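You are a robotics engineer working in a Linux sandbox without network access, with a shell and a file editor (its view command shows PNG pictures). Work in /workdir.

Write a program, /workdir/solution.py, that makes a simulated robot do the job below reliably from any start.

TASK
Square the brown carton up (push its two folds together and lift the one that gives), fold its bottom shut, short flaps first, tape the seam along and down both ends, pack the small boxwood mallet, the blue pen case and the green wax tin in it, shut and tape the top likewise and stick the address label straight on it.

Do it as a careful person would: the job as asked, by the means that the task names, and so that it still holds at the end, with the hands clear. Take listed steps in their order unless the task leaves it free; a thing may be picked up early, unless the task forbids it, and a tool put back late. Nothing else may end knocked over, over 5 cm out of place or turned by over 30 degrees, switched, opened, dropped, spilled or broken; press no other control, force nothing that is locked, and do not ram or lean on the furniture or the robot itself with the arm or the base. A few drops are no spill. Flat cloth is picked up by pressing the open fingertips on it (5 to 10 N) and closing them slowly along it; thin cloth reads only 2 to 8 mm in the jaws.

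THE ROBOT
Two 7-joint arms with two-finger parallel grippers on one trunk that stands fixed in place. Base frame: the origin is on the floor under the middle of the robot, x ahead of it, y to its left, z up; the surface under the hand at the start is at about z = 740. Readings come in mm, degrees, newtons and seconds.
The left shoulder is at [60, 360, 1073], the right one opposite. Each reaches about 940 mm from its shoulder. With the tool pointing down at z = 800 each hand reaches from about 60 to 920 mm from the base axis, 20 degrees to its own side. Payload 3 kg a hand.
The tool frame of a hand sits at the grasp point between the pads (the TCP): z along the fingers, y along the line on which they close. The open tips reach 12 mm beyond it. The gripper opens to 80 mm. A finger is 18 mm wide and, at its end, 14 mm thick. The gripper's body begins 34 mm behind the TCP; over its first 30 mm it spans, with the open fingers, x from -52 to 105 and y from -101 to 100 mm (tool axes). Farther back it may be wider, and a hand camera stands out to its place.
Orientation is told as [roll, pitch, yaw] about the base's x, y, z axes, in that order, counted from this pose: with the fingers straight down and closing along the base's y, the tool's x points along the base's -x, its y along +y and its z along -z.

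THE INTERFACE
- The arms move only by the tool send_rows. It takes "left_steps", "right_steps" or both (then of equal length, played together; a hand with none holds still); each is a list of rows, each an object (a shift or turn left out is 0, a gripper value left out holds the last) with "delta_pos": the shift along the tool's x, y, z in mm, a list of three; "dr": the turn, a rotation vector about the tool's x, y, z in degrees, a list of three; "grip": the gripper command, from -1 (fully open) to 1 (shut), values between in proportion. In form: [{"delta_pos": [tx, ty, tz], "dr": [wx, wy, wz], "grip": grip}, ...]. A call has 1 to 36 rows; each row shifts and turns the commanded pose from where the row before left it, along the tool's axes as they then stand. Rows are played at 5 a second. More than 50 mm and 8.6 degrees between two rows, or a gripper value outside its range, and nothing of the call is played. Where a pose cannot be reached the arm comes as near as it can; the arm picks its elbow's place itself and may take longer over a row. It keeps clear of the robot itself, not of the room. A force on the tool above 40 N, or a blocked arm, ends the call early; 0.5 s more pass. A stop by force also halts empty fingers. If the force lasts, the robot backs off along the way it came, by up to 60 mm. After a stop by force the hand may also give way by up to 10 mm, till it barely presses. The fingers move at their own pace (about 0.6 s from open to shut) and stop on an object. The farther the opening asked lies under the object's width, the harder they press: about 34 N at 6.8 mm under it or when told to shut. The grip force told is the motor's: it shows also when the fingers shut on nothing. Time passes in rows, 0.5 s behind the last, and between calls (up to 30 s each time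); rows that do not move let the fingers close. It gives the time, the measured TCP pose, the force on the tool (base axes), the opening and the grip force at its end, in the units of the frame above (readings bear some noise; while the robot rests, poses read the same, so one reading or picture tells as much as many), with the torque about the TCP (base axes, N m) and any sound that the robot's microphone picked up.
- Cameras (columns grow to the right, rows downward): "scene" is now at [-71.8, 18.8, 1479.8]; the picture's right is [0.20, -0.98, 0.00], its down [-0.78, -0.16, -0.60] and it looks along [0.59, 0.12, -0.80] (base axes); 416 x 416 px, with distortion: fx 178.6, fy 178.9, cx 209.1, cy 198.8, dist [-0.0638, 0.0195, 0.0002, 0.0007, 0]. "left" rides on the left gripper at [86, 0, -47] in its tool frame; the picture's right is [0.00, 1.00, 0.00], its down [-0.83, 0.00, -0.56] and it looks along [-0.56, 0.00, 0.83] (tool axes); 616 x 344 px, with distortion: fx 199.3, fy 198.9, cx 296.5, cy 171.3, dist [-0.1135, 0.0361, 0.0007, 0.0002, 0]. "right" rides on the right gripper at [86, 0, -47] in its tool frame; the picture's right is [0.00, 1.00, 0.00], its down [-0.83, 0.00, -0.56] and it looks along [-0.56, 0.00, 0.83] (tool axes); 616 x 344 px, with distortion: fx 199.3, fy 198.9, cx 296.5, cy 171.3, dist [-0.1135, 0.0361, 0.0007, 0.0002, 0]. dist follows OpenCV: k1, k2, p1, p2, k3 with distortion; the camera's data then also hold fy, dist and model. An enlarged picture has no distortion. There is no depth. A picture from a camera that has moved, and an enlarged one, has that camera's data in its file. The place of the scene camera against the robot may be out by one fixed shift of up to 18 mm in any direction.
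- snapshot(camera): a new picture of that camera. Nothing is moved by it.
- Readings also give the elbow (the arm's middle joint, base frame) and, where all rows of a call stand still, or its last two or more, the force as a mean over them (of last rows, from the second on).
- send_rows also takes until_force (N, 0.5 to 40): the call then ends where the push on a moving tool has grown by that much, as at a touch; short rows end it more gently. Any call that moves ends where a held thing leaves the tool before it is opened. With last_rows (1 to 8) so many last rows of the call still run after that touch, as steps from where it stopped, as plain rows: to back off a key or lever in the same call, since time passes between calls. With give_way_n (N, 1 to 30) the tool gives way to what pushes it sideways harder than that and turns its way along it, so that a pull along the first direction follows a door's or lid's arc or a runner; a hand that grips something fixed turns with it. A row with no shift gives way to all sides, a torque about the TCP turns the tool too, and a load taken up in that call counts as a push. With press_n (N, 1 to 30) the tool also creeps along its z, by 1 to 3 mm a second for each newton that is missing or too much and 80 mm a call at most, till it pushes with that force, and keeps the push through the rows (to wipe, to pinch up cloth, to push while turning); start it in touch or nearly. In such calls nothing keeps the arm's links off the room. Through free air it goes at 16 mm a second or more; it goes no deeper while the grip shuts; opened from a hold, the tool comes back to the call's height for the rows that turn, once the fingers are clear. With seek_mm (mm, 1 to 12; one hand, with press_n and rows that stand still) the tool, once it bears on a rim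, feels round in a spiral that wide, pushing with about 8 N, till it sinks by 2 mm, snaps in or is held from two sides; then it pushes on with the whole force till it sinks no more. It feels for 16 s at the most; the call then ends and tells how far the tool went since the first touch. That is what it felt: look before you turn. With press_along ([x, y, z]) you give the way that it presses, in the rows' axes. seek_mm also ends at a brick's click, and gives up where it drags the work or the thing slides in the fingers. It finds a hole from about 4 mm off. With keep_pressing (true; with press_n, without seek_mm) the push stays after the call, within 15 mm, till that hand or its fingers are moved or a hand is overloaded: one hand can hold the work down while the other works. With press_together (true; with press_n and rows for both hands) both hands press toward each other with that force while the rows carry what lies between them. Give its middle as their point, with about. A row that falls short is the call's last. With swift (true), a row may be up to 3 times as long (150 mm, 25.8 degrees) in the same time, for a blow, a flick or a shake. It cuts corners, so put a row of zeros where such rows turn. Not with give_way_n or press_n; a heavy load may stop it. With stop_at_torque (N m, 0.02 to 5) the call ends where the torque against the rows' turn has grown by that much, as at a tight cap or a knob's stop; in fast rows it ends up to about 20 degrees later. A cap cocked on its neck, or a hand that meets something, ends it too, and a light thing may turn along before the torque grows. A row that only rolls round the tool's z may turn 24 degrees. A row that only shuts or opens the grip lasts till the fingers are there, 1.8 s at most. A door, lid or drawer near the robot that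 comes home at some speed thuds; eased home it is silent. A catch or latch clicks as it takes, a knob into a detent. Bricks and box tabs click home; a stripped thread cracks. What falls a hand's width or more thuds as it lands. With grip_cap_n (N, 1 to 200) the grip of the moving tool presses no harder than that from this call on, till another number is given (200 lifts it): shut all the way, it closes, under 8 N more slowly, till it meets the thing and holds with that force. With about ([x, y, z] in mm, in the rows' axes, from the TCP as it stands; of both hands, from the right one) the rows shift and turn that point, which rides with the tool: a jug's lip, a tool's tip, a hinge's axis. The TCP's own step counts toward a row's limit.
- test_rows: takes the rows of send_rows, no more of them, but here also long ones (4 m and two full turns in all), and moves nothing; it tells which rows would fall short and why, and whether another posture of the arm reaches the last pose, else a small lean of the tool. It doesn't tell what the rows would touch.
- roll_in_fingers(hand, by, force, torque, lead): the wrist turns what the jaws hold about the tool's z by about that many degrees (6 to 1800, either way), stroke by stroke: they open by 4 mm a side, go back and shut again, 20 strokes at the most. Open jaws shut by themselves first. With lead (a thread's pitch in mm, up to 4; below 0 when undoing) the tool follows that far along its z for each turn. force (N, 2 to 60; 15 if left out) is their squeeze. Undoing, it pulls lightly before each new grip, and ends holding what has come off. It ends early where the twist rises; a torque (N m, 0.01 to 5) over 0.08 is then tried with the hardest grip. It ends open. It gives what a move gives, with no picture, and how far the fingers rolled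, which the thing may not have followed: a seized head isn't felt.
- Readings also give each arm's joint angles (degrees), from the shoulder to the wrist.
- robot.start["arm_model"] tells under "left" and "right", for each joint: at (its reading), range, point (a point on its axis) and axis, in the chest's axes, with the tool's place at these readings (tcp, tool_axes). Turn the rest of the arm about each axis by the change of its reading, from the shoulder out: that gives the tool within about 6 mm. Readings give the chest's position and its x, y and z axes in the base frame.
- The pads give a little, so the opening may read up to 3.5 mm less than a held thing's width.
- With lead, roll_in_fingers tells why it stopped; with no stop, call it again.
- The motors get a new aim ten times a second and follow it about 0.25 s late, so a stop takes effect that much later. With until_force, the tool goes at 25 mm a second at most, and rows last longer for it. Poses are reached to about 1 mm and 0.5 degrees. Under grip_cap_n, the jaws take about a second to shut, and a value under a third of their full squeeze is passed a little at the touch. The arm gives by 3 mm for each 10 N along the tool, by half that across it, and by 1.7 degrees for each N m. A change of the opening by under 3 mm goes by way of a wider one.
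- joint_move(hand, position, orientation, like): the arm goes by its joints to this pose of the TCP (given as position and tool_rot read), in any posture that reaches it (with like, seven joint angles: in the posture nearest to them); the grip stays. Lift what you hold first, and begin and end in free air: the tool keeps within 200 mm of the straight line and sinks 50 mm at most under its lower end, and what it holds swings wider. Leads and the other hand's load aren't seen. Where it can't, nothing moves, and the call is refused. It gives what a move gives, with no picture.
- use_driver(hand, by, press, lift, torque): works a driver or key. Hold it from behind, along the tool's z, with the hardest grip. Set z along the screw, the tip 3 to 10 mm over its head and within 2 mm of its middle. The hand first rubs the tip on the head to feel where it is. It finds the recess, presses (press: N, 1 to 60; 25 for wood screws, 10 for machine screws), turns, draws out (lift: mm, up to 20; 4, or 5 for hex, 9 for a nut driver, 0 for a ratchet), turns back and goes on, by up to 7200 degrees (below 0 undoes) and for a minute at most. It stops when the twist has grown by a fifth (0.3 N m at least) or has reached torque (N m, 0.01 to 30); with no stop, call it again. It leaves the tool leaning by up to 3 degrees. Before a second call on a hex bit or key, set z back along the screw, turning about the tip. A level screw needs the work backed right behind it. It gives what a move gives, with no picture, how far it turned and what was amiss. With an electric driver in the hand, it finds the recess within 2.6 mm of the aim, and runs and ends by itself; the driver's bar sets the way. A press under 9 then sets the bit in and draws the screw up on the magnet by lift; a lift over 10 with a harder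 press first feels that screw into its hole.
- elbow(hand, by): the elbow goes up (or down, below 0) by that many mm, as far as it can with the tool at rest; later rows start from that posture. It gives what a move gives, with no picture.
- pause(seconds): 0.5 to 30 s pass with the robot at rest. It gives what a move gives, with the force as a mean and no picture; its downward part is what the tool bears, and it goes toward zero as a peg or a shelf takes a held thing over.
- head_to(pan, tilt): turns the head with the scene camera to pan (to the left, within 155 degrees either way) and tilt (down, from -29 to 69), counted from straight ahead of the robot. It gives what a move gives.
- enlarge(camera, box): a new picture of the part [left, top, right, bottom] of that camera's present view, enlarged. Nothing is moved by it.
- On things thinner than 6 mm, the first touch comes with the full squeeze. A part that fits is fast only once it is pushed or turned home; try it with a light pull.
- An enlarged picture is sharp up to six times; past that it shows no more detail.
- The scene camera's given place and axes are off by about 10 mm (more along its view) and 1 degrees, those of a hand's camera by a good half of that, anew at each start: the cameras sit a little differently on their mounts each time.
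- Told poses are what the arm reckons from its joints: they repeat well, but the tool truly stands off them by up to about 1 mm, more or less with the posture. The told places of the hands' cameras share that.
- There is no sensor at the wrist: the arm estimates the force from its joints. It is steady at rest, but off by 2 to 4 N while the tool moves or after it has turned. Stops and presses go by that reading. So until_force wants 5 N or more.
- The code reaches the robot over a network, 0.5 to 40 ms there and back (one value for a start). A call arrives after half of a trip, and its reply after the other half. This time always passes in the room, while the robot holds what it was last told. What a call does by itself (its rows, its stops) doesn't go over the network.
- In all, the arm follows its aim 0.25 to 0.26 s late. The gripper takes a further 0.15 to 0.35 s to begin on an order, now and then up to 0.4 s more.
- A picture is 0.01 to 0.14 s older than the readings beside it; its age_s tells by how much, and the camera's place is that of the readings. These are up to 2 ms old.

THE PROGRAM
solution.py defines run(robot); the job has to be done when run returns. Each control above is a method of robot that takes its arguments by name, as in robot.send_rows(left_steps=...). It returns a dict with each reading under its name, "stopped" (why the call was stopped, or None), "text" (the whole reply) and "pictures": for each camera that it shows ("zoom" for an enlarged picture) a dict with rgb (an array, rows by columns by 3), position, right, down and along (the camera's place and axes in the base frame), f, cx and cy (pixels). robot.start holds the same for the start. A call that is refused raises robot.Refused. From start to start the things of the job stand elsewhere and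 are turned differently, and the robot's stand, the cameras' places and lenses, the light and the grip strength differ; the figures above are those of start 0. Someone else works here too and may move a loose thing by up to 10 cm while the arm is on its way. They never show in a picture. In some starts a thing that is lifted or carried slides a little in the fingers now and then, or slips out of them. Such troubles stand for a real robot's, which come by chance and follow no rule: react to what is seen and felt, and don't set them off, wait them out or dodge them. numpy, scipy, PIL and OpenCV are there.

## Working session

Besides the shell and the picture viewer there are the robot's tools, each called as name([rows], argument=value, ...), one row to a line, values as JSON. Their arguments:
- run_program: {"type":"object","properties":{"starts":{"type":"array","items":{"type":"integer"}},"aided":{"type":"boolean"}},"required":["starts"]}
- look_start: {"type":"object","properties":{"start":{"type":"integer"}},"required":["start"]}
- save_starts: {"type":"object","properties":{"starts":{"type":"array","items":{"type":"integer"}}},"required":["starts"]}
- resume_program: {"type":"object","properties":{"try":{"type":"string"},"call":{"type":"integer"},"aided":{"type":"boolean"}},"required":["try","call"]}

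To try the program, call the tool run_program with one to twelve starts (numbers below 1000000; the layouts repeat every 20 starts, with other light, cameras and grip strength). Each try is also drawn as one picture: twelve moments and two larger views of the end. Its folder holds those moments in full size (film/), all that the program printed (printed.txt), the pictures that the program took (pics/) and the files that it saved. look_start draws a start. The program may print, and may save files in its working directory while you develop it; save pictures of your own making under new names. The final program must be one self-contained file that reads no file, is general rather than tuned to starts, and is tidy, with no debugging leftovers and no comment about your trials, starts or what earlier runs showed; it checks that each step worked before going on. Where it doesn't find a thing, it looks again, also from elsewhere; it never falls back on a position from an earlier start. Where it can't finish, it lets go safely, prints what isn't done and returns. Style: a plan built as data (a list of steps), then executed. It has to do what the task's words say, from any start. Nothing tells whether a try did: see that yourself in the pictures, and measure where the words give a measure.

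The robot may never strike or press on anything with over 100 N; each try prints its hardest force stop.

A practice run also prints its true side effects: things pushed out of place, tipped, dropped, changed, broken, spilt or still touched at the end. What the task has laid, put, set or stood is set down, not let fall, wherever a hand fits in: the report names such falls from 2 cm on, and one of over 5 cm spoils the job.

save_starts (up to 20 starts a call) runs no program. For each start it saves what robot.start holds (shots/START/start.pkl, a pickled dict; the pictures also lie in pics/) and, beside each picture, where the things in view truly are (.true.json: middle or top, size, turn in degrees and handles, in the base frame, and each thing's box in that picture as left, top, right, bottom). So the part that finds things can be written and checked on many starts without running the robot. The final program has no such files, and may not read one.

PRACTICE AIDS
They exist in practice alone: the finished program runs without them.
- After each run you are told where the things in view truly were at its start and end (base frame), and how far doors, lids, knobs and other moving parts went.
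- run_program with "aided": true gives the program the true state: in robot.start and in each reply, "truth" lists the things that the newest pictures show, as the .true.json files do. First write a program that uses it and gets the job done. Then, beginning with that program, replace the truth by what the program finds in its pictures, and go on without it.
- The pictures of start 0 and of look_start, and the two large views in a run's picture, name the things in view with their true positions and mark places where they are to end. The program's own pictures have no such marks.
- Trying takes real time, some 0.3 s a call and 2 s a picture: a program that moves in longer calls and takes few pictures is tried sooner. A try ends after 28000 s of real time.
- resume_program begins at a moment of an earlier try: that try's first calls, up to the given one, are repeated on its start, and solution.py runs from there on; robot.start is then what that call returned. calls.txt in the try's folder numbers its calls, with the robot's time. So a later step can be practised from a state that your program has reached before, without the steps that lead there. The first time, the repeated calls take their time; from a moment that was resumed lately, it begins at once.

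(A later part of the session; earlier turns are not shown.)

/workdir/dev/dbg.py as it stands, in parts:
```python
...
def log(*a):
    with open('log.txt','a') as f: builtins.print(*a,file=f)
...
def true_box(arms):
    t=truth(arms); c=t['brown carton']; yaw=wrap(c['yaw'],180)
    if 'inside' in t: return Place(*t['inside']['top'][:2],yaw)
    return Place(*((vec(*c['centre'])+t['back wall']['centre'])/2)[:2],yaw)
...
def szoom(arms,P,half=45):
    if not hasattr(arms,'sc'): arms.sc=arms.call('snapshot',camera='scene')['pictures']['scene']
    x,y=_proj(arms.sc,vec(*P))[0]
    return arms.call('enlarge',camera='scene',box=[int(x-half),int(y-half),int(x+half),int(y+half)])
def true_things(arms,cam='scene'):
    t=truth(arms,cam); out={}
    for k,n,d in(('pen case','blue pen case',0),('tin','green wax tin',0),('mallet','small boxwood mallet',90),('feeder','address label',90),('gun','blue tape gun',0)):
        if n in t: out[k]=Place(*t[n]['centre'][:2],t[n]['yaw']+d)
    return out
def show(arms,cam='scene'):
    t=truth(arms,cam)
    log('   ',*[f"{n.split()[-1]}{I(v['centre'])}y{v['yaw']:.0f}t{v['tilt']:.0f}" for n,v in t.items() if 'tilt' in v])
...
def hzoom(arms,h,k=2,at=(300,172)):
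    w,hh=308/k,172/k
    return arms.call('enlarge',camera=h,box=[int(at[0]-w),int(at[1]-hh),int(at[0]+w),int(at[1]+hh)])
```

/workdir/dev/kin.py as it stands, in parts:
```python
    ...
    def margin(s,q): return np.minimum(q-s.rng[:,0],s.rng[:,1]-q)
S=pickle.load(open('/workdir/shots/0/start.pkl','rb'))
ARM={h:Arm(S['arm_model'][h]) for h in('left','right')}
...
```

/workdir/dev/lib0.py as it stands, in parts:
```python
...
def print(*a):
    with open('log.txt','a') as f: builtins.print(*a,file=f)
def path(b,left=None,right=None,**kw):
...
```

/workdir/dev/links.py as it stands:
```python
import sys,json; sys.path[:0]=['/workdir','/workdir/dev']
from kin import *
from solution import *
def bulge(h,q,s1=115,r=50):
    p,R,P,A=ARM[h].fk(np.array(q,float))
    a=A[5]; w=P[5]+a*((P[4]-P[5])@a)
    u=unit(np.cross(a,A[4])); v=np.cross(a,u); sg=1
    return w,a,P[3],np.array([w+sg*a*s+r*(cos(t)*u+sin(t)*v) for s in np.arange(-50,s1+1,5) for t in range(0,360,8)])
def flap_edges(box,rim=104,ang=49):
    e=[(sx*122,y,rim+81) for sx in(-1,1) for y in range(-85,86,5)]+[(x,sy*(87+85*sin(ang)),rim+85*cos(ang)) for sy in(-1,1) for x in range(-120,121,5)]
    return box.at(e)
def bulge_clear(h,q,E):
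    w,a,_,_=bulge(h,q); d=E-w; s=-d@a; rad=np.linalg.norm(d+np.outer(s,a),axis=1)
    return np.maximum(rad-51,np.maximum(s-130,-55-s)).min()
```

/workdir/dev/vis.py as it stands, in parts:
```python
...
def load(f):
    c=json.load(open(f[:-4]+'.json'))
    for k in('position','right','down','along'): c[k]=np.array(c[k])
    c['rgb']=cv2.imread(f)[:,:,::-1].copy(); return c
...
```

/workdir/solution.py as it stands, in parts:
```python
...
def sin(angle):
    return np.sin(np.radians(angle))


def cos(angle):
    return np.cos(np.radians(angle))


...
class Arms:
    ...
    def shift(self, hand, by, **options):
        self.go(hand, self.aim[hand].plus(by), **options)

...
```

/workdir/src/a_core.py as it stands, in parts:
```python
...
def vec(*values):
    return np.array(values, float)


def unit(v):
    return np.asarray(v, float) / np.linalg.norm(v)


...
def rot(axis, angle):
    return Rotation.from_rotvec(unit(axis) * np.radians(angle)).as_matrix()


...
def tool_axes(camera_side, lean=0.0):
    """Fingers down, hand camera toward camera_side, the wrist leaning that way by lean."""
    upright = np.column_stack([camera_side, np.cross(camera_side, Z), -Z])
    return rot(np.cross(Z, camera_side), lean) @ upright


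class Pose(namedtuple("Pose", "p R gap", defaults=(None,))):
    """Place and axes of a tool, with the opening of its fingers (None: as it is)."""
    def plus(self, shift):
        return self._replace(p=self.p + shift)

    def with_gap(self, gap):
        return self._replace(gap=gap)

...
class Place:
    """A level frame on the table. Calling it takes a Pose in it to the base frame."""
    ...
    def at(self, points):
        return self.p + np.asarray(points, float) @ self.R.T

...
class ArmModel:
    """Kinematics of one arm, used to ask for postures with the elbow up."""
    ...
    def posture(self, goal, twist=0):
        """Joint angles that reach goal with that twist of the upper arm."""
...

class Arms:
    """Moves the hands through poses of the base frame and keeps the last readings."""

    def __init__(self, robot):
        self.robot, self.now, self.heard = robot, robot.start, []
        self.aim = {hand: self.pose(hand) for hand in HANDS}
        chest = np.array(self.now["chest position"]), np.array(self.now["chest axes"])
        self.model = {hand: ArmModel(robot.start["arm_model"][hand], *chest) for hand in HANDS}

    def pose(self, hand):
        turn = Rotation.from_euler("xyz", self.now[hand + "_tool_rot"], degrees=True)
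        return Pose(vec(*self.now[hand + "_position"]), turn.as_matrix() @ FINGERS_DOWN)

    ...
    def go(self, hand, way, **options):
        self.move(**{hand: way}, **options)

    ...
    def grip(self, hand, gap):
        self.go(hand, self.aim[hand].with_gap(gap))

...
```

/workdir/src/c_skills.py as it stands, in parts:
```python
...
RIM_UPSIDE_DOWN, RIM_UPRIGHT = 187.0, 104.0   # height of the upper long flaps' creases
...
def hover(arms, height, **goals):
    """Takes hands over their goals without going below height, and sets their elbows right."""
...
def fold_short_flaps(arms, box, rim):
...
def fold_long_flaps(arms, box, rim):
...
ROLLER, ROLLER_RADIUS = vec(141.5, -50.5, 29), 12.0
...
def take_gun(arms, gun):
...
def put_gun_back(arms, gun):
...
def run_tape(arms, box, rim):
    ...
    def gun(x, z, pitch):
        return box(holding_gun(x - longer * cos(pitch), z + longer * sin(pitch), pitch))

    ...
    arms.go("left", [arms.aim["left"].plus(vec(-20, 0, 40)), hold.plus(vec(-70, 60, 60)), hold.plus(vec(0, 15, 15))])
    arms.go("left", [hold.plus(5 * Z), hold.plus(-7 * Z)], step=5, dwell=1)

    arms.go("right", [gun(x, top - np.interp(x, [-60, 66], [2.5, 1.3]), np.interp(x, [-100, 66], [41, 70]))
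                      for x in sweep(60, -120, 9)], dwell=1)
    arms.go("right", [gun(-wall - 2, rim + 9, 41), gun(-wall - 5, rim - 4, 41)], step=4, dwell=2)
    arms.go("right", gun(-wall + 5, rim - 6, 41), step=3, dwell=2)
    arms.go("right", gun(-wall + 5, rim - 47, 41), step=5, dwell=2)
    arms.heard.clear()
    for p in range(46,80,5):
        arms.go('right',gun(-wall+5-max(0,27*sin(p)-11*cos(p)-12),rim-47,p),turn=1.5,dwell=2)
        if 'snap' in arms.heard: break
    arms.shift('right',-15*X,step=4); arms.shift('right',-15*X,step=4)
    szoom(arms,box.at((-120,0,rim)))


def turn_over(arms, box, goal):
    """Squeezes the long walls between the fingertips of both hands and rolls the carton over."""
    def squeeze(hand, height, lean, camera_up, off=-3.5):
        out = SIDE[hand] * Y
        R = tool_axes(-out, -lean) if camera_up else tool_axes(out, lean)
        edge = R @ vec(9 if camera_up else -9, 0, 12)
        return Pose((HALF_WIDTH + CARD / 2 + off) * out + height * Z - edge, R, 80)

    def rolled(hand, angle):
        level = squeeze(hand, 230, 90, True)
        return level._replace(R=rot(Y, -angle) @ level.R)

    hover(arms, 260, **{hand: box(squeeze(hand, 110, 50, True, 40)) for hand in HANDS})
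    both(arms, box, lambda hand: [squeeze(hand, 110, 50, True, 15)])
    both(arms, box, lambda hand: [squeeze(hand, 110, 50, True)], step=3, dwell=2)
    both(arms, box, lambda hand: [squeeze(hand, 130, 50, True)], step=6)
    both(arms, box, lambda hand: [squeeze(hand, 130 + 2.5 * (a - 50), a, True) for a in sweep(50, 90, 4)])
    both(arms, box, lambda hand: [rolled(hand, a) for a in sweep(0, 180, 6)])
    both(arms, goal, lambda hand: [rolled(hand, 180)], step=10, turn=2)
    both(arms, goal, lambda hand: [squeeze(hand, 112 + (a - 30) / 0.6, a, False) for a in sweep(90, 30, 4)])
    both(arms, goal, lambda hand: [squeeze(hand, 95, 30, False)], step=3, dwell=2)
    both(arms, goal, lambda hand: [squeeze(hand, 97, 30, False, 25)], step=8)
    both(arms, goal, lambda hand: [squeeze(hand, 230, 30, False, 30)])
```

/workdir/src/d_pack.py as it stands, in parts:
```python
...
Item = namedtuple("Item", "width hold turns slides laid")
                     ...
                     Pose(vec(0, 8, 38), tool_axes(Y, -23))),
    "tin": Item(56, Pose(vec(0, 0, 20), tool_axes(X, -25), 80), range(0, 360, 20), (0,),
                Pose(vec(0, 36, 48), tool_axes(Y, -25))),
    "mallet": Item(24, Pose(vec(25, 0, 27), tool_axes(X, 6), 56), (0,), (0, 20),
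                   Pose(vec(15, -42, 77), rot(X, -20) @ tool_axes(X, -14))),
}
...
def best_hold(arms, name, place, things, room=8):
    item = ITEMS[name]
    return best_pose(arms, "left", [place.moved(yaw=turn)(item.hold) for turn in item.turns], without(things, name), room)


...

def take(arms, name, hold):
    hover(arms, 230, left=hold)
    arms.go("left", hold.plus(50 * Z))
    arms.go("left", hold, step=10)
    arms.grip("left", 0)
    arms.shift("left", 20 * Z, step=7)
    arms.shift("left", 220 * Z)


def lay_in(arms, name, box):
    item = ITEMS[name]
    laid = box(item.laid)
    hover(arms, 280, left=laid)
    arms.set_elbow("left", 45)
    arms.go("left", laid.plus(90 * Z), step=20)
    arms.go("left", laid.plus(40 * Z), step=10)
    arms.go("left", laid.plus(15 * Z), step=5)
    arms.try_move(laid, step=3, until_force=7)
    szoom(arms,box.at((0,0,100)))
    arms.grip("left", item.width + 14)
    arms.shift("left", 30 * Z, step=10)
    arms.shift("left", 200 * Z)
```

resume_program(try="041_start0", call=176, aided=true)

```text
start 0: the program crashed; ended at 388 s after 15 calls; force stops 0; side effects: none; picture: runs/042_start0/film.png
truly, at the start (base frame, mm): brown carton middle [410.0, -5.0, 742.0], turned -90.0 degrees; small boxwood mallet middle [299.0, 252.0, 765.0], turned 0.0 degrees; brown carton inside top [365.0, -5.0, 828.0], turned -90.0 degrees; blue pen case middle [463.0, 255.0, 752.0], turned -88.0 degrees; green wax tin middle [385.0, 210.0, 752.0], turned -90.0 degrees; address label middle [570.0, 235.0, 815.0], turned -90.0 degrees; brown carton left wall middle [410.0, 30.0, 749.0], turned to 2.0 degrees (shut 90.0, open 0.0); brown carton left bottom flap middle [320.0, 30.0, 749.0], turned to 0.0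 degrees (shut 90.0, open 0.0); brown carton left top flap middle [500.0, 30.0, 749.0], turned to 0.0 degrees (shut 90.0, open 0.0); brown carton front bottom flap middle [316.0, -5.0, 742.0], turned to 0.0 degrees (shut 90.0, open 0.0); brown carton front top flap middle [504.0, -5.0, 742.0], turned to 0.0 degrees (shut 90.0, open 0.0); brown carton back wall middle [410.0, -175.0, 752.0], turned to 178.0 degrees (shut 90.0, open 0.0); label feeder middle [596.0, 235.0, 777.0], turned -90.0 degrees; brown carton back bottom flap middle [316.0, -175.0, 752.0], turned to 0.0 degrees (shut 90.0, open 0.0); brown carton back top flap middle [504.0, -175.0, 752.0], turned to 0.0 degrees (shut 90.0, open 0.0)
truly, at the end (base frame, mm): brown carton middle [548.0, 76.0, 792.0], turned 0.0 degrees; small boxwood mallet middle [299.0, 252.0, 765.0], turned 0.0 degrees; brown carton inside top [548.0, -11.0, 748.0], turned 0.0 degrees; blue pen case middle [548.0, -5.0, 756.0], turned 90.0 degrees; green wax tin middle [385.0, 210.0, 752.0], turned -90.0 degrees; address label middle [571.0, 263.0, 815.0], turned -101.0 degrees; brown carton left top flap middle [427.0, -11.0, 882.0], turned to 1.1 degrees (shut 90.0, open 0.0); brown carton right top flap middle [670.0, -11.0, 882.0], turned to 0.0 degrees (shut 90.0, open 0.0); brown carton front top flap middle [548.0, 109.0, 871.0], turned to -49.3 degrees (shut 90.0, open 0.0); brown carton back top flap middle [548.0, -131.0, 871.0], turned to -49.8 degrees (shut 90.0, open 0.0); brown carton back wall middle [548.0, -98.0, 792.0], turned to 90.1 degrees (shut 90.0, open 0.0); brown carton left wall middle [426.0, -11.0, 792.0], turned to 89.9 degrees (shut 90.0, open 0.0); brown carton right wall middle [670.0, -11.0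, 792.0], turned to 89.9 degrees (shut 90.0, open 0.0); brown carton front bottom flap middle [548.0, 33.0, 742.0], turned to 90.1 degrees (shut 90.0, open 0.0); brown carton back bottom flap middle [548.0, -55.0, 742.0], turned to 90.0 degrees (shut 90.0, open 0.0); brown carton left bottom flap middle [470.0, -11.0, 746.0], turned to 89.9 degrees (shut 90.0, open 0.0)
truly, parts that move: brown carton left wall turns from 90 (shut) to 0 (open) degrees: 2 at the start, 2 to 89.9 on the way, 89.9 at the end; brown carton left bottom flap turns from 90 (shut) to 0 (open) degrees: 0 at the start, 0 to 89.9 on the way, 89.9 at the end; brown carton left top flap turns from 90 (shut) to 0 (open) degrees: 0 at the start, 0 to 1.1 on the way, 1.1 at the end; brown carton front bottom flap turns from 90 (shut) to 0 (open) degrees: 0 at the start, 0 to 90.1 on the way, 90.1 at the end; brown carton front top flap turns from 90 (shut) to 0 (open) degrees: 0 at the start, -49.3 to 0 on the way, -49.3 at the end; brown carton back wall turns from 90 (shut) to 0 (open) degrees: 178 at the start, 90.1 to 178 on the way, 90.1 at the end; brown carton back bottom flap turns from 90 (shut) to 0 (open) degrees: 0 at the start, 0 to 90 on the way, 90 at the end; brown carton back top flap turns from 90 (shut) to 0 (open) degrees: 0 at the start, -49.8 to 0 on the way, -49.8 at the end
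Traceback (most recent call last):
  File "solution.py", line 667, in run
    if name!='pen case': th.update(true_things(arms)); th.pop('pen case',0); take(arms,name,best_hold(arms,name,th[name],th)); hzoom(arms,'left',1.05); show(arms,'left')
                                                                             ~~~~^^^^^^^^^^^^^^^^^^^^^^^^^^^^^^^^^^^^^^^^^^^^
  File "solution.py", line 576, in take
    hover(arms, 230, left=hold)
    ~~~~~^^^^^^^^^^^^^^^^^^^^^^
  File "solution.py", line 333, in hover
    begin, end = (pose.plus(Z * max(0, TABLE + height - pose.p[2])) for pose in (arms.aim[hand], goal))
    ^^^^^^^^^^
  File "solution.py", line 333, in <genexpr>
    begin, end = (pose.plus(Z * max(0, TABLE + height - pose.p[2])) for pose in (arms.aim[hand], goal))
                  ^^^^^^^^^
AttributeError: 'NoneType' object has no attribute 'plus'
```

```bash
cd /workdir && dev/out 4
```

```text
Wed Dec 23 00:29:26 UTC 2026
548 -11 0
3 hover t376 l[550,-3,1021] F[2,-2,-3] g39 C[548,76,792]y0t90 bt:-50 ft:-49 lt:1 lw:90 rb:90 rt:0 
4 set_elbow t377 l[548,-3,1020] F[1,-2,-4] g39 q[5,30,46,93,-35,87,-32] 
5 lay_in t379 l[548,-4,868] F[2,-2,-2] g39 
6 lay_in t381 l[548,-4,818] F[1,-1,-2] g39 
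7 lay_in t382 l[549,-4,794] F[1,-2,-4] g39 
8 lay_in t384 l[549,-4,778] F[1,0,0] g39 
11 lay_in t385 l[549,-4,778] F[1,0,0] g54 bb:90 fb:90 
12 lay_in t386 l[549,-4,808] F[1,2,0] g54 
13 lay_in t388 l[547,-3,1008] F[0,1,-1] g54 
    carton[548,76,792]y0t90 mallet[299,252,765]y0t91 case[548,-5,756]y90t0 tin[385,210,752]y-90t0 label[571,263,815]y-101t0 gun[423,-416,769]y10t0 feeder[596,258,777]y-101t0
191 387.8 s snapshot
```

View /workdir/view/m.png

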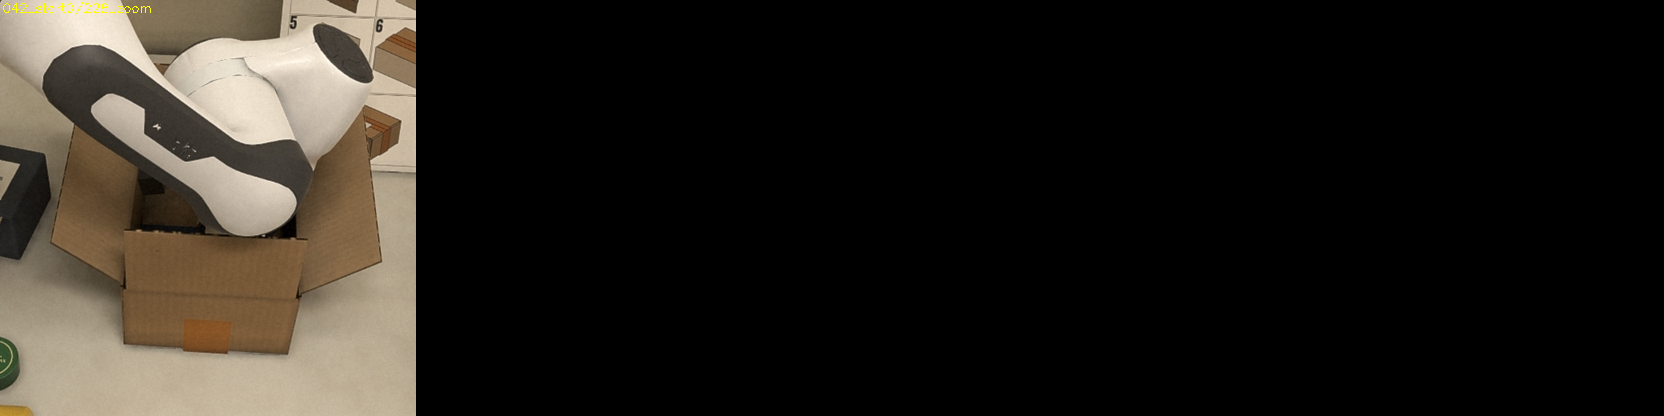

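```bash
cd /workdir && python3 - <<'E'
s=open('/workdir/src/d_pack.py').read()
s=s.replace('Pose(vec(0, 0, 20), tool_axes(X, -25), 80)','Pose(vec(0, 0, 20), tool_axes(X, -5), 80)').replace('Pose(vec(0, 36, 48), tool_axes(Y, -25))','Pose(vec(0, -14, 53), tool_axes(Y, -9))')
s=s.replace('vec(15, -42, 77), rot(X, -20)','vec(15, 42, 77), rot(X, 20)')
open('/workdir/src/d_pack.py','w').write(s)
E
dev/mk - <<'E'
def run(robot):
    arms=Arms(robot); box=true_box(arms); log(box.x,box.y,box.yaw)
    th=true_things(arms); th['open carton']=box
    for name in ('tin','mallet'):
        th.pop('pen case',0); take(arms,name,best_hold(arms,name,th[name],th)); hzoom(arms,'left',1.05); show(arms,'left')
        lay_in(arms,name,box); th.pop(name,0); show(arms,'left')
    hover(arms,300,left=Pose(vec(400,330,1050),tool_axes(Y)))
    show(arms); szoom(arms,box.at((0,0,100)))
E
```

```text
(no output)
```

resume_program(try="042_start0", call=191, aided=true)

```text
start 0: the program crashed; ended at 420 s after 26 calls; force stops 0; side effects: none; picture: runs/043_start0/film.png
truly, at the start (base frame, mm): brown carton middle [410.0, -5.0, 742.0], turned -90.0 degrees; small boxwood mallet middle [299.0, 252.0, 765.0], turned 0.0 degrees; brown carton inside top [365.0, -5.0, 828.0], turned -90.0 degrees; blue pen case middle [463.0, 255.0, 752.0], turned -88.0 degrees; green wax tin middle [385.0, 210.0, 752.0], turned -90.0 degrees; address label middle [570.0, 235.0, 815.0], turned -90.0 degrees; brown carton left wall middle [410.0, 30.0, 749.0], turned to 2.0 degrees (shut 90.0, open 0.0); brown carton left bottom flap middle [320.0, 30.0, 749.0], turned to 0.0 degrees (shut 90.0, open 0.0); brown carton left top flap middle [500.0, 30.0, 749.0], turned to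 0.0 degrees (shut 90.0, open 0.0); brown carton front bottom flap middle [316.0, -5.0, 742.0], turned to 0.0 degrees (shut 90.0, open 0.0); brown carton front top flap middle [504.0, -5.0, 742.0], turned to 0.0 degrees (shut 90.0, open 0.0); brown carton back wall middle [410.0, -175.0, 752.0], turned to 178.0 degrees (shut 90.0, open 0.0); label feeder middle [596.0, 235.0, 777.0], turned -90.0 degrees; brown carton back bottom flap middle [316.0, -175.0, 752.0], turned to 0.0 degrees (shut 90.0, open 0.0); brown carton back top flap middle [504.0, -175.0, 752.0], turned to 0.0 degrees (shut 90.0, open 0.0)
truly, at the end (base frame, mm): brown carton middle [548.0, 76.0, 792.0], turned 0.0 degrees; small boxwood mallet middle [299.0, 252.0, 765.0], turned 0.0 degrees; brown carton inside top [548.0, -11.0, 748.0], turned 0.0 degrees; blue pen case middle [548.0, -5.0, 756.0], turned 90.0 degrees; green wax tin middle [549.0, -26.0, 780.0], turned -171.0 degrees; address label middle [571.0, 263.0, 815.0], turned -101.0 degrees; blue tape gun middle [423.0, -416.0, 769.0], turned 10.0 degrees; brown carton front top flap middle [548.0, 109.0, 871.0], turned to -49.3 degrees (shut 90.0, open 0.0); brown carton left top flap middle [427.0, -11.0, 882.0], turned to 1.1 degrees (shut 90.0, open 0.0); label feeder middle [596.0, 258.0, 777.0], turned -101.0 degrees; brown carton left wall middle [426.0, -11.0, 792.0], turned to 89.9 degrees (shut 90.0, open 0.0); brown carton back top flap middle [548.0, -131.0, 871.0], turned to -49.8 degrees (shut 90.0, open 0.0); brown carton left bottom flap middle [470.0, -11.0, 746.0], turned to 89.9 degrees (shut 90.0, open 0.0); brown carton front bottom flap middle [548.0, 33.0, 742.0], turned to 90.1 degrees (shut 90.0, open 0.0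); brown carton back wall middle [548.0, -98.0, 792.0], turned to 90.1 degrees (shut 90.0, open 0.0)
truly, parts that move: brown carton left wall turns from 90 (shut) to 0 (open) degrees: 2 at the start, 2 to 89.9 on the way, 89.9 at the end; brown carton left bottom flap turns from 90 (shut) to 0 (open) degrees: 0 at the start, 0 to 89.9 on the way, 89.9 at the end; brown carton left top flap turns from 90 (shut) to 0 (open) degrees: 0 at the start, 0 to 1.1 on the way, 1.1 at the end; brown carton front bottom flap turns from 90 (shut) to 0 (open) degrees: 0 at the start, 0 to 90.1 on the way, 90.1 at the end; brown carton front top flap turns from 90 (shut) to 0 (open) degrees: 0 at the start, -49.3 to 0 on the way, -49.3 at the end; brown carton back wall turns from 90 (shut) to 0 (open) degrees: 178 at the start, 90.1 to 178 on the way, 90.1 at the end; brown carton back bottom flap turns from 90 (shut) to 0 (open) degrees: 0 at the start, 0 to 90 on the way, 90 at the end; brown carton back top flap turns from 90 (shut) to 0 (open) degrees: 0 at the start, -49.8 to 0 on the way, -49.8 at the end
Traceback (most recent call last):
  File "solution.py", line 667, in run
    th.pop('pen case',0); take(arms,name,best_hold(arms,name,th[name],th)); hzoom(arms,'left',1.05); show(arms,'left')
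                          ~~~~^^^^^^^^^^^^^^^^^^^^^^^^^^^^^^^^^^^^^^^^^^^^
  File "solution.py", line 577, in take
    arms.go("left", hold.plus(50 * Z))
    ~~~~~~~^^^^^^^^^^^^^^^^^^^^^^^^^^^
  File "solution.py", line 216, in go
    self.move(**{hand: way}, **options)
    ~~~~~~~~~^^^^^^^^^^^^^^^^^^^^^^^^^^
  File "solution.py", line 213, in move
    raise Failed(stopped)
<run_path>.Failed: the left hand fell 106 mm short
```

```bash
cd /workdir && dev/out 3
```

```text
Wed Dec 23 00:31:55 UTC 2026
548 -11 0
3 hover t391 l[384,208,971] F[-2,2,3] g80 C[548,76,792]y0t90 bt:-50 ft:-49 lt:1 lw:90 rb:90 rt:0 
4 set_elbow t392 l[386,210,970] F[0,2,4] g80 q[24,-22,1,157,2,50,13] 
5 take t394 l[385,210,810] F[-2,4,3] g80 
6 take t395 l[385,210,760] F[-2,1,5] g80 
7 take t397 l[385,210,760] F[-2,1,5] g54 
8 take t398 l[385,210,781] F[-1,2,1] g54 
9 take t400 l[384,210,1000] F[-1,3,2] g54 
    carton[548,76,792]y0t90 mallet[299,252,765]y0t91 case[548,-5,756]y90t0 tin[384,210,991]y-90t0 label[571,263,815]y-101t0 gun[423,-416,769]y10t0 feeder[596,258,777]y-101t0
12 hover t402 l[549,-25,1020] F[0,0,-1] g54 bb:90 fb:90 
13 set_elbow t404 l[549,-25,1020] F[1,0,-2] g54 q[2,25,45,99,-25,71,-35] 
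14 lay_in t406 l[548,-26,883] F[0,0,0] g54 lb:90 
15 lay_in t408 l[548,-26,834] F[-1,1,0] g54 
16 lay_in t409 l[549,-26,809] F[1,0,1] g54 
17 lay_in t411 l[549,-26,793] F[1,0,-1] g54 
20 lay_in t412 l[549,-26,793] F[0,0,0] g70 
21 lay_in t413 l[549,-26,823] F[0,0,-2] g70 
22 lay_in t415 l[547,-25,1024] F[0,0,-1] g70 
    carton[548,76,792]y0t90 mallet[299,252,765]y0t91 case[548,-5,756]y90t0 tin[549,-26,780]y-171t0 label[571,263,815]y-101t0 gun[423,-416,769]y10t0
24 hover t418 l[299,277,968] F[0,1,0] g56 q[-29,-73,52,174,57,79,-116] 
25 set_elbow t418 l[300,277,970] F[0,0,-1] g56 q[-27,-71,50,174,54,77,-114] 
26 take t420 l[301,276,923] F[0,0,-1] g56 q[-43,-99,75,174,81,104,-126] 
217 419.8 s send_rows
```

View /workdir/view/m.png

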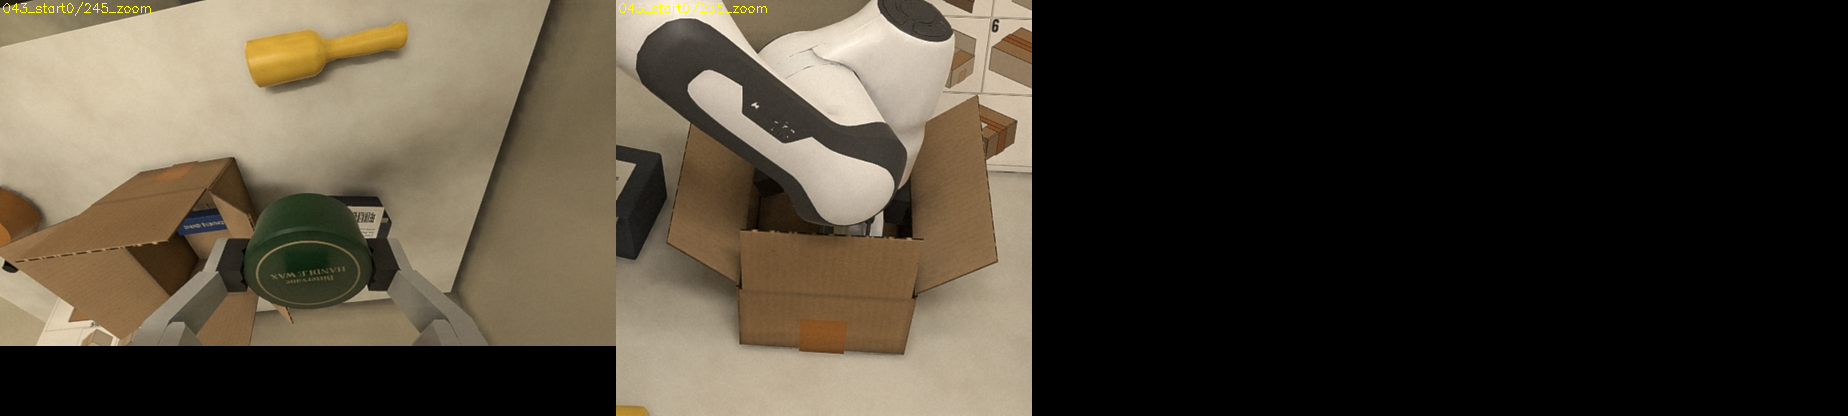

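```bash
cd /workdir && python3 - <<'E'
import sys; sys.path.insert(0,'dev')
from links import *
M=ArmModel(S['arm_model']['left'],vec(0,0,1073),np.eye(3))
for xy in((299,277),(275,314),(290,370)):
  for r in(0,15,25,32):
    print(xy,r,[M.posture(Pose(vec(*xy,z),rot(Y,r)@tool_axes(Y,6))).round().astype(int).tolist() for z in(767,850,970)])
E
```

```text
(299, 277) 0 [[35, 13, 0, 164, 103, 5, -158], [21, -20, 0, 183, 21, 16, -89], [16, -53, 0, 178, 7, 53, -78]]
(299, 277) 15 [[22, 9, 0, 169, 40, 18, -107], [16, -15, 0, 173, 17, 35, -89], [13, -39, 0, 169, 10, 64, -82]]
(299, 277) 25 [[16, 11, 0, 164, 26, 30, -98], [14, -9, 0, 167, 16, 46, -89], [12, -31, 0, 162, 11, 72, -83]]
(299, 277) 32 [[14, 14, 0, 159, 22, 39, -95], [12, -5, 0, 162, 15, 54, -89], [11, -25, 0, 158, 12, 77, -83]]
(275, 314) 0 [[29, 12, 0, 167, 112, 6, -174], [13, -28, 0, 188, 18, 19, -94], [8, -64, 0, 183, 7, 61, -85]]
(275, 314) 15 [[17, 8, 0, 173, 41, 15, -113], [9, -21, 0, 179, 14, 37, -93], [6, -47, 0, 173, 8, 69, -87]]
(275, 314) 25 [[10, 9, 0, 169, 22, 28, -101], [7, -14, 0, 172, 12, 47, -92], [5, -37, 0, 167, 8, 75, -87]]
(275, 314) 32 [[8, 12, 0, 164, 17, 36, -97], [6, -9, 0, 167, 11, 53, -92], [5, -31, 0, 163, 9, 80, -88]]
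(290, 370) 0 [[14, 12, 0, 168, 100, 6, -176], [-2, -25, 0, 186, 18, 20, -108], [-6, -58, 0, 180, 7, 59, -100]]
(290, 370) 15 [[0, 8, 0, 172, 23, 16, -112], [-4, -18, 0, 176, 8, 37, -101], [-6, -43, 0, 170, 5, 68, -97]]
(290, 370) 25 [[-3, 10, 0, 167, 9, 29, -101], [-5, -11, 0, 169, 5, 48, -98], [-5, -34, 0, 164, 4, 75, -96]]
(290, 370) 32 [[-4, 13, 0, 162, 6, 38, -98], [-5, -7, 0, 165, 4, 55, -96], [-5, -27, 0, 160, 3, 80, -95]]
```

```bash
cd /workdir && python3 - <<'E'
s=open('/workdir/src/d_pack.py').read()
s=s.replace('''    "mallet": Item(24, Pose(vec(25, 0, 27), tool_axes(X, 6), 56), (0,), (0, 20),''','''    "mallet": Item(24, Pose(vec(25, 0, 25)+rot(X,22)@vec(0,0,3.5), rot(X,22)@tool_axes(X, 6), 44), (0,), (0, 20),''')
a=s.index('def take('); b=s.index('def lay_in(')
s=s[:a]+'''def take(arms, name, hold):
    way = [arms.model["left"].outward(hold.plus(-back * hold.R[:, 2])) for back in (220, 130, 80, 40)]
    hover(arms, 220, left=way[0])
    arms.go("left", way)
    arms.go("left", hold, step=10)
    arms.grip("left", 0)
    arms.go("left", way[-1].with_gap(0), step=8)
    arms.go("left", [pose.with_gap(0) for pose in way[::-1]], step=25)


'''+s[b:]
open('/workdir/src/d_pack.py','w').write(s)
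s=open('/workdir/src/a_core.py').read()
s=s.replace('''

class Arms:''','''
    def outward(self, pose):
        """The pose, shifted away from the shoulder if the elbow cannot fold that far."""
        x, y, z = pose.p - 207 * pose.R[:, 2] - self.points[1]
        lacking = np.sqrt(max(335 ** 2 - z ** 2, 0)) - np.hypot(x, y)
        return pose.plus(max(lacking, 0) * unit((x, y, 0)))


class Arms:''',1)
open('/workdir/src/a_core.py','w').write(s)
import pickle; print(pickle.load(open('shots/0/start.pkl','rb'))['arm_model']['left']['point'][:2])
E
dev/mk - <<'E'
def run(robot):
    arms=Arms(robot); box=true_box(arms); log(box.x,box.y,box.yaw)
    th=true_things(arms); th['open carton']=box; th.pop('tin',0)
    for name in ('mallet',):
        th.pop('pen case',0); take(arms,name,best_hold(arms,name,th[name],th)); hzoom(arms,'left',1.05); show(arms,'left')
        lay_in(arms,name,box); th.pop(name,0); show(arms,'left')
    hover(arms,300,left=Pose(vec(420,330,1050),tool_axes(Y)))
    show(arms); szoom(arms,box.at((0,0,100)))
    box=true_box(arms); fold_short_flaps(arms,box,RIM_UPRIGHT); box=true_box(arms); fold_long_flaps(arms,box,RIM_UPRIGHT)
    hover(arms,300,left=Pose(vec(420,330,1050),tool_axes(Y)))
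    take_gun(arms,Place(423,-416,10)); show(arms); szoom(arms,box.at((0,0,100)))
E
```

```text
[[60.0, 360.0, 0.0], [60.0, 360.0, 0.0]]
```

resume_program(try="043_start0", call=214, aided=true)

```text
start 0: the program ran to its end; ended at 528 s after 52 calls; force stops 0; side effects: order gun is still touched; picture: runs/044_start0/film.png
truly, at the start (base frame, mm): brown carton middle [410.0, -5.0, 742.0], turned -90.0 degrees; small boxwood mallet middle [299.0, 252.0, 765.0], turned 0.0 degrees; brown carton inside top [365.0, -5.0, 828.0], turned -90.0 degrees; blue pen case middle [463.0, 255.0, 752.0], turned -88.0 degrees; green wax tin middle [385.0, 210.0, 752.0], turned -90.0 degrees; address label middle [570.0, 235.0, 815.0], turned -90.0 degrees; brown carton left wall middle [410.0, 30.0, 749.0], turned to 2.0 degrees (shut 90.0, open 0.0); brown carton left bottom flap middle [320.0, 30.0, 749.0], turned to 0.0 degrees (shut 90.0, open 0.0); brown carton left top flap middle [500.0, 30.0, 749.0], turned to 0.0 degrees (shut 90.0, open 0.0); brown carton front bottom flap middle [316.0, -5.0, 742.0], turned to 0.0 degrees (shut 90.0, open 0.0); brown carton front top flap middle [504.0, -5.0, 742.0], turned to 0.0 degrees (shut 90.0, open 0.0); brown carton back wall middle [410.0, -175.0, 752.0], turned to 178.0 degrees (shut 90.0, open 0.0); label feeder middle [596.0, 235.0, 777.0], turned -90.0 degrees; brown carton back bottom flap middle [316.0, -175.0, 752.0], turned to 0.0 degrees (shut 90.0, open 0.0); brown carton back top flap middle [504.0, -175.0, 752.0], turned to 0.0 degrees (shut 90.0, open 0.0)
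truly, at the end (base frame, mm): brown carton middle [548.0, 76.0, 792.0], turned 0.0 degrees; small boxwood mallet middle [541.0, 34.0, 797.0], turned -93.0 degrees; brown carton inside top [548.0, -10.0, 748.0], turned 0.0 degrees; blue pen case middle [548.0, -5.0, 755.0], turned 90.0 degrees; green wax tin middle [549.0, -26.0, 779.0], turned -171.0 degrees; address label middle [571.0, 263.0, 815.0], turned -101.0 degrees; blue tape gun middle [423.0, -417.0, 1059.0], turned 10.0 degrees; label feeder middle [596.0, 258.0, 777.0], turned -101.0 degrees; brown carton front top flap middle [548.0, 45.0, 873.0], turned to 46.1 degrees (shut 90.0, open 0.0); brown carton left top flap middle [470.0, -11.0, 841.0], turned to 87.1 degrees (shut 90.0, open 0.0); brown carton left wall middle [427.0, -11.0, 792.0], turned to 89.8 degrees (shut 90.0, open 0.0); brown carton front bottom flap middle [548.0, 33.0, 742.0], turned to 90.0 degrees (shut 90.0, open 0.0); brown carton right top flap middle [627.0, -10.0, 841.0], turned to 87.1 degrees (shut 90.0, open 0.0)
truly, parts that move: brown carton left wall turns from 90 (shut) to 0 (open) degrees: 2 at the start, 2 to 89.9 on the way, 89.8 at the end; brown carton left bottom flap turns from 90 (shut) to 0 (open) degrees: 0 at the start, 0 to 89.9 on the way, 89.7 at the end; brown carton left top flap turns from 90 (shut) to 0 (open) degrees: 0 at the start, 0 to 104.6 on the way, 87.1 at the end; brown carton front bottom flap turns from 90 (shut) to 0 (open) degrees: 0 at the start, 0 to 90.1 on the way, 90 at the end; brown carton front top flap turns from 90 (shut) to 0 (open) degrees: 0 at the start, -49.3 to 86.5 on the way, 46.1 at the end; brown carton back wall turns from 90 (shut) to 0 (open) degrees: 178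 at the start, 90.1 to 178 on the way, 90.2 at the end; brown carton back bottom flap turns from 90 (shut) to 0 (open) degrees: 0 at the start, 0 to 90 on the way, 90 at the end; brown carton back top flap turns from 90 (shut) to 0 (open) degrees: 0 at the start, -49.8 to 87.7 on the way, 47.1 at the end
```

```bash
cd /workdir && dev/out 3
```

```text
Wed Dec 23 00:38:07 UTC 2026
548 -11 0
3 hover t417 l[380,300,971] F[-1,0,-1] g44 C[548,76,792]y0t90 bt:-50 fb:90 ft:-49 lb:90 lt:1 lw:90 rt:0 
4 set_elbow t419 l[382,300,972] F[0,0,1] g44 q[6,-18,0,151,9,68,-88] 
5 take t421 l[316,282,805] F[0,1,1] g44 bb:90 
6 take t422 l[300,278,768] F[-1,0,2] g44 
7 take t423 l[300,278,768] F[-1,-1,1] g22 
8 take t425 l[315,282,805] F[-1,0,-3] g22 
9 take t427 l[382,301,971] F[-1,0,-2] g22 
    carton[548,76,792]y0t90 mallet[381,274,967]y0t90 case[548,-5,756]y90t0 tin[549,-26,780]y-171t0 label[571,263,815]y-101t0 gun[423,-416,769]y10t0 feeder[596,258,777]y-101t0
12 hover t431 l[563,31,1018] F[0,-1,-5] g22 rb:90 
13 set_elbow t432 l[563,31,1020] F[0,-1,-5] g22 q[0,18,44,109,-40,67,-121] 
14 lay_in t434 l[563,31,907] F[1,-1,-4] g22 
15 lay_in t436 l[563,31,858] F[0,-2,-3] g22 
16 lay_in t437 l[564,31,832] F[0,-1,-4] g22 
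17 lay_in t439 l[564,31,818] F[1,0,-1] g22 
20 lay_in t440 l[564,31,818] F[0,0,0] g38 
21 lay_in t441 l[563,31,847] F[1,-1,0] g38 
22 lay_in t443 l[563,32,1047] F[1,0,0] g38 
    carton[548,76,792]y0t90 mallet[542,33,797]y-94t75 tin[548,-26,780]y-171t0 label[571,263,815]y-101t0 gun[423,-416,769]y10t0 feeder[596,258,777]y-101t0
24 hover t446 l[420,330,1050] F[0,-1,2] g38 
    carton[548,76,792]y0t90 mallet[542,33,797]y-94t75 case[548,-5,756]y90t0 tin[548,-26,780]y-171t0 label[571,263,815]y-101t0 gun[423,-416,769]y10t0 feeder[596,258,777]y-101t0
28 hover t450 l[394,-11,970] F[-2,3,5] g60 r[702,-13,968] F[0,0,1] g60 
29 set_elbow t453 l[395,-11,969] F[-3,2,6] g60 q[47,-3,3,142,-21,34,66] 
30 fold_short_f t458 l[476,-11,844] F[2,3,9] g60 r[623,-12,843] F[-2,-2,6] g60 lt:104 rt:106 
31 fold_short_f t474 lF[1,3,9] lt:105 rt:107 
32 fold_short_f t476 l[462,-10,960] F[-1,1,4] g60 r[635,-12,960] F[1,-1,0] g60 lt:62 rt:64 
34 hover t479 l[548,21,955] F[-1,1,2] g80 r[548,-213,954] F[0,2,1] g60 
35 fold_long_fl t480 l[548,21,890] F[0,0,4] g80 r[549,-213,874] F[-1,1,1] g60 lt:65 
36 fold_long_fl t482 l[549,21,841] F[0,0,6] g80 r[548,-180,873] F[0,-1,1] g60 lt:100 rt:99 
37 fold_long_fl t487 lF[0,0,7] r[549,-71,894] F[0,-1,3] g60 bt:43 
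38 fold_long_fl t489 l[548,36,935] F[1,0,0] g60 bt:44 lt:87 rt:87 
39 hover t492 l[546,194,954] F[1,0,2] g60 
40 fold_long_fl t497 l[548,52,894] F[1,3,6] g60 ft:42 
41 fold_long_fl t500 l[548,34,863] F[2,-3,10] g60 r[549,-54,863] F[0,3,9] g60 bt:87 ft:86 lt:90 rt:90 
42 fold_long_fl t510 lF[3,-3,10] rF[0,2,8] bt:88 
43 fold_long_fl t514 l[548,58,959] F[1,1,4] g60 r[549,-78,959] F[0,0,0] g60 bt:47 ft:46 lt:87 rt:87 
44 hover t516 l[419,331,1050] F[0,0,2] g60 
45 hover t520 r[384,-440,1040] F[1,-1,1] g52 
46 take_gun t521 r[384,-440,812] F[0,1,3] g52 
47 take_gun t522 r[384,-440,771] F[1,-1,1] g52 
48 take_gun t524 r[384,-440,771] F[1,0,1] g22 
49 take_gun t526 r[384,-440,792] F[2,0,-4] g22 
50 take_gun t528 r[384,-440,1061] F[0,1,-4] g22 
    carton[548,76,792]y0t90 mallet[541,34,797]y-93t75 case[548,-5,755]y90t0 tin[549,-26,779]y-171t0 label[571,263,815]y-101t0 gun[423,-417,1059]y10t0 feeder[596,258,777]y-101t0
266 527.5 s enlarge
```

View /workdir/view/m.png

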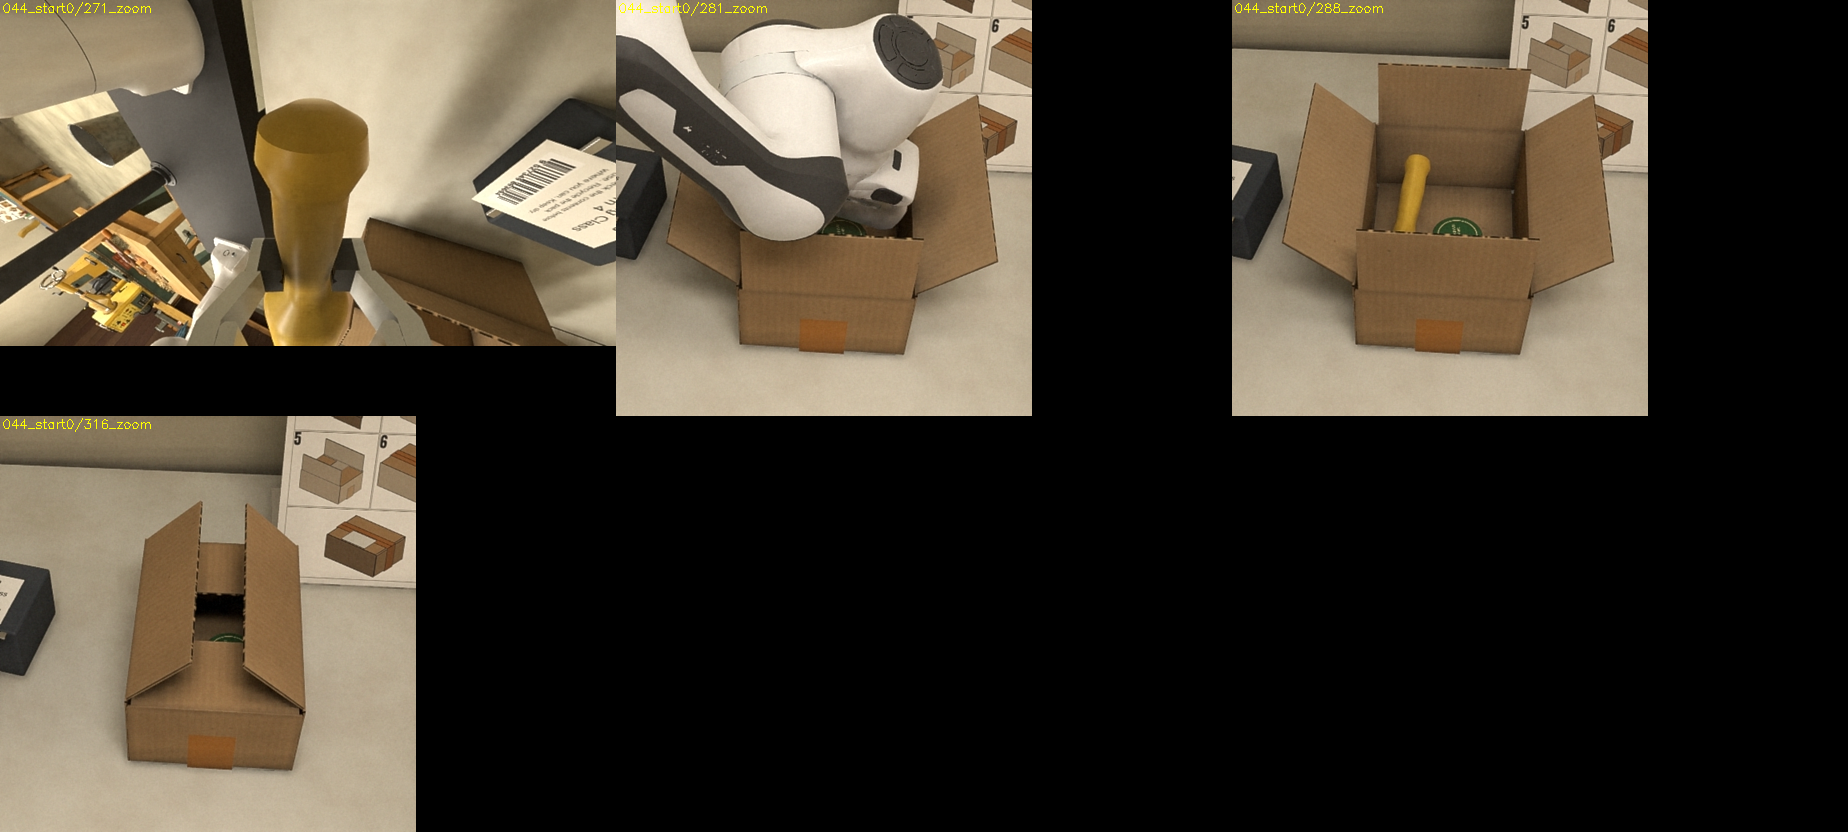

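```bash
cd /workdir
python3 - <<'E'
s=open('/workdir/src/c_skills.py').read()
a=s.index('    arms.heard.clear()'); b=s.index('def turn_over')
s=s[:a]+'''    arms.heard.clear()
    for pitch in range(46, 80, 5):
        blade = max(0, 27 * sin(pitch) - 11 * cos(pitch) - ROLLER_RADIUS)
        arms.go("right", gun(-wall + 5 - blade, rim - 47, pitch), turn=1.5, dwell=2)
        if "snap" in arms.heard:
            break
    arms.shift("right", -30 * X, step=4)


'''+s[b:]
open('/workdir/src/c_skills.py','w').write(s)
E
sed -n '/^def run(/,$p' runs/037_start0/solution.py; sed -n 14,50p runs/037_start0/log.txt | cut -c1-150 | head -0
dev/mk - <<'E'
def run(robot):
    arms=Arms(robot); box=true_box(arms); log(box.x,box.y,box.yaw)
    run_tape(arms,box,RIM_UPRIGHT)
    arms.shift('right',vec(20,-30,150)); arms.shift('left',vec(0,20,120))
    put_gun_back(arms,Place(423,-416,10))
    hover(arms,300,left=Pose(vec(420,330,1050),tool_axes(Y)))
    show(arms); szoom(arms,box.at((0,0,100)))
E
```

```text
def run(robot):
    arms=Arms(robot); rim=RIM_UPSIDE_DOWN
    box=true_box(arms); log(box.p,box.yaw)
    run_tape(arms,box,rim)
    arms.shift('right',120*Z); arms.shift('left',60*Z)
    arms.go('right',box(holding_gun(-40,rim+80,80)).plus(-150*Y))
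    szoom(arms,box.at((-120,0,rim)))
    put_gun_back(arms,Place(419,-416,10))
    arms.go('left',cam_pose(box.at((124,0,rim-30)),vec(-.45,-.5,-.75),170,Z)); arms.call('enlarge',camera='left',box=[146,86,454,258])
    arms.shift('left',vec(-100,100,80))
    box=true_box(arms); turn_over(arms,box,Place(545,-10,0)); szoom(arms,box.at((0,0,100)),60)
```

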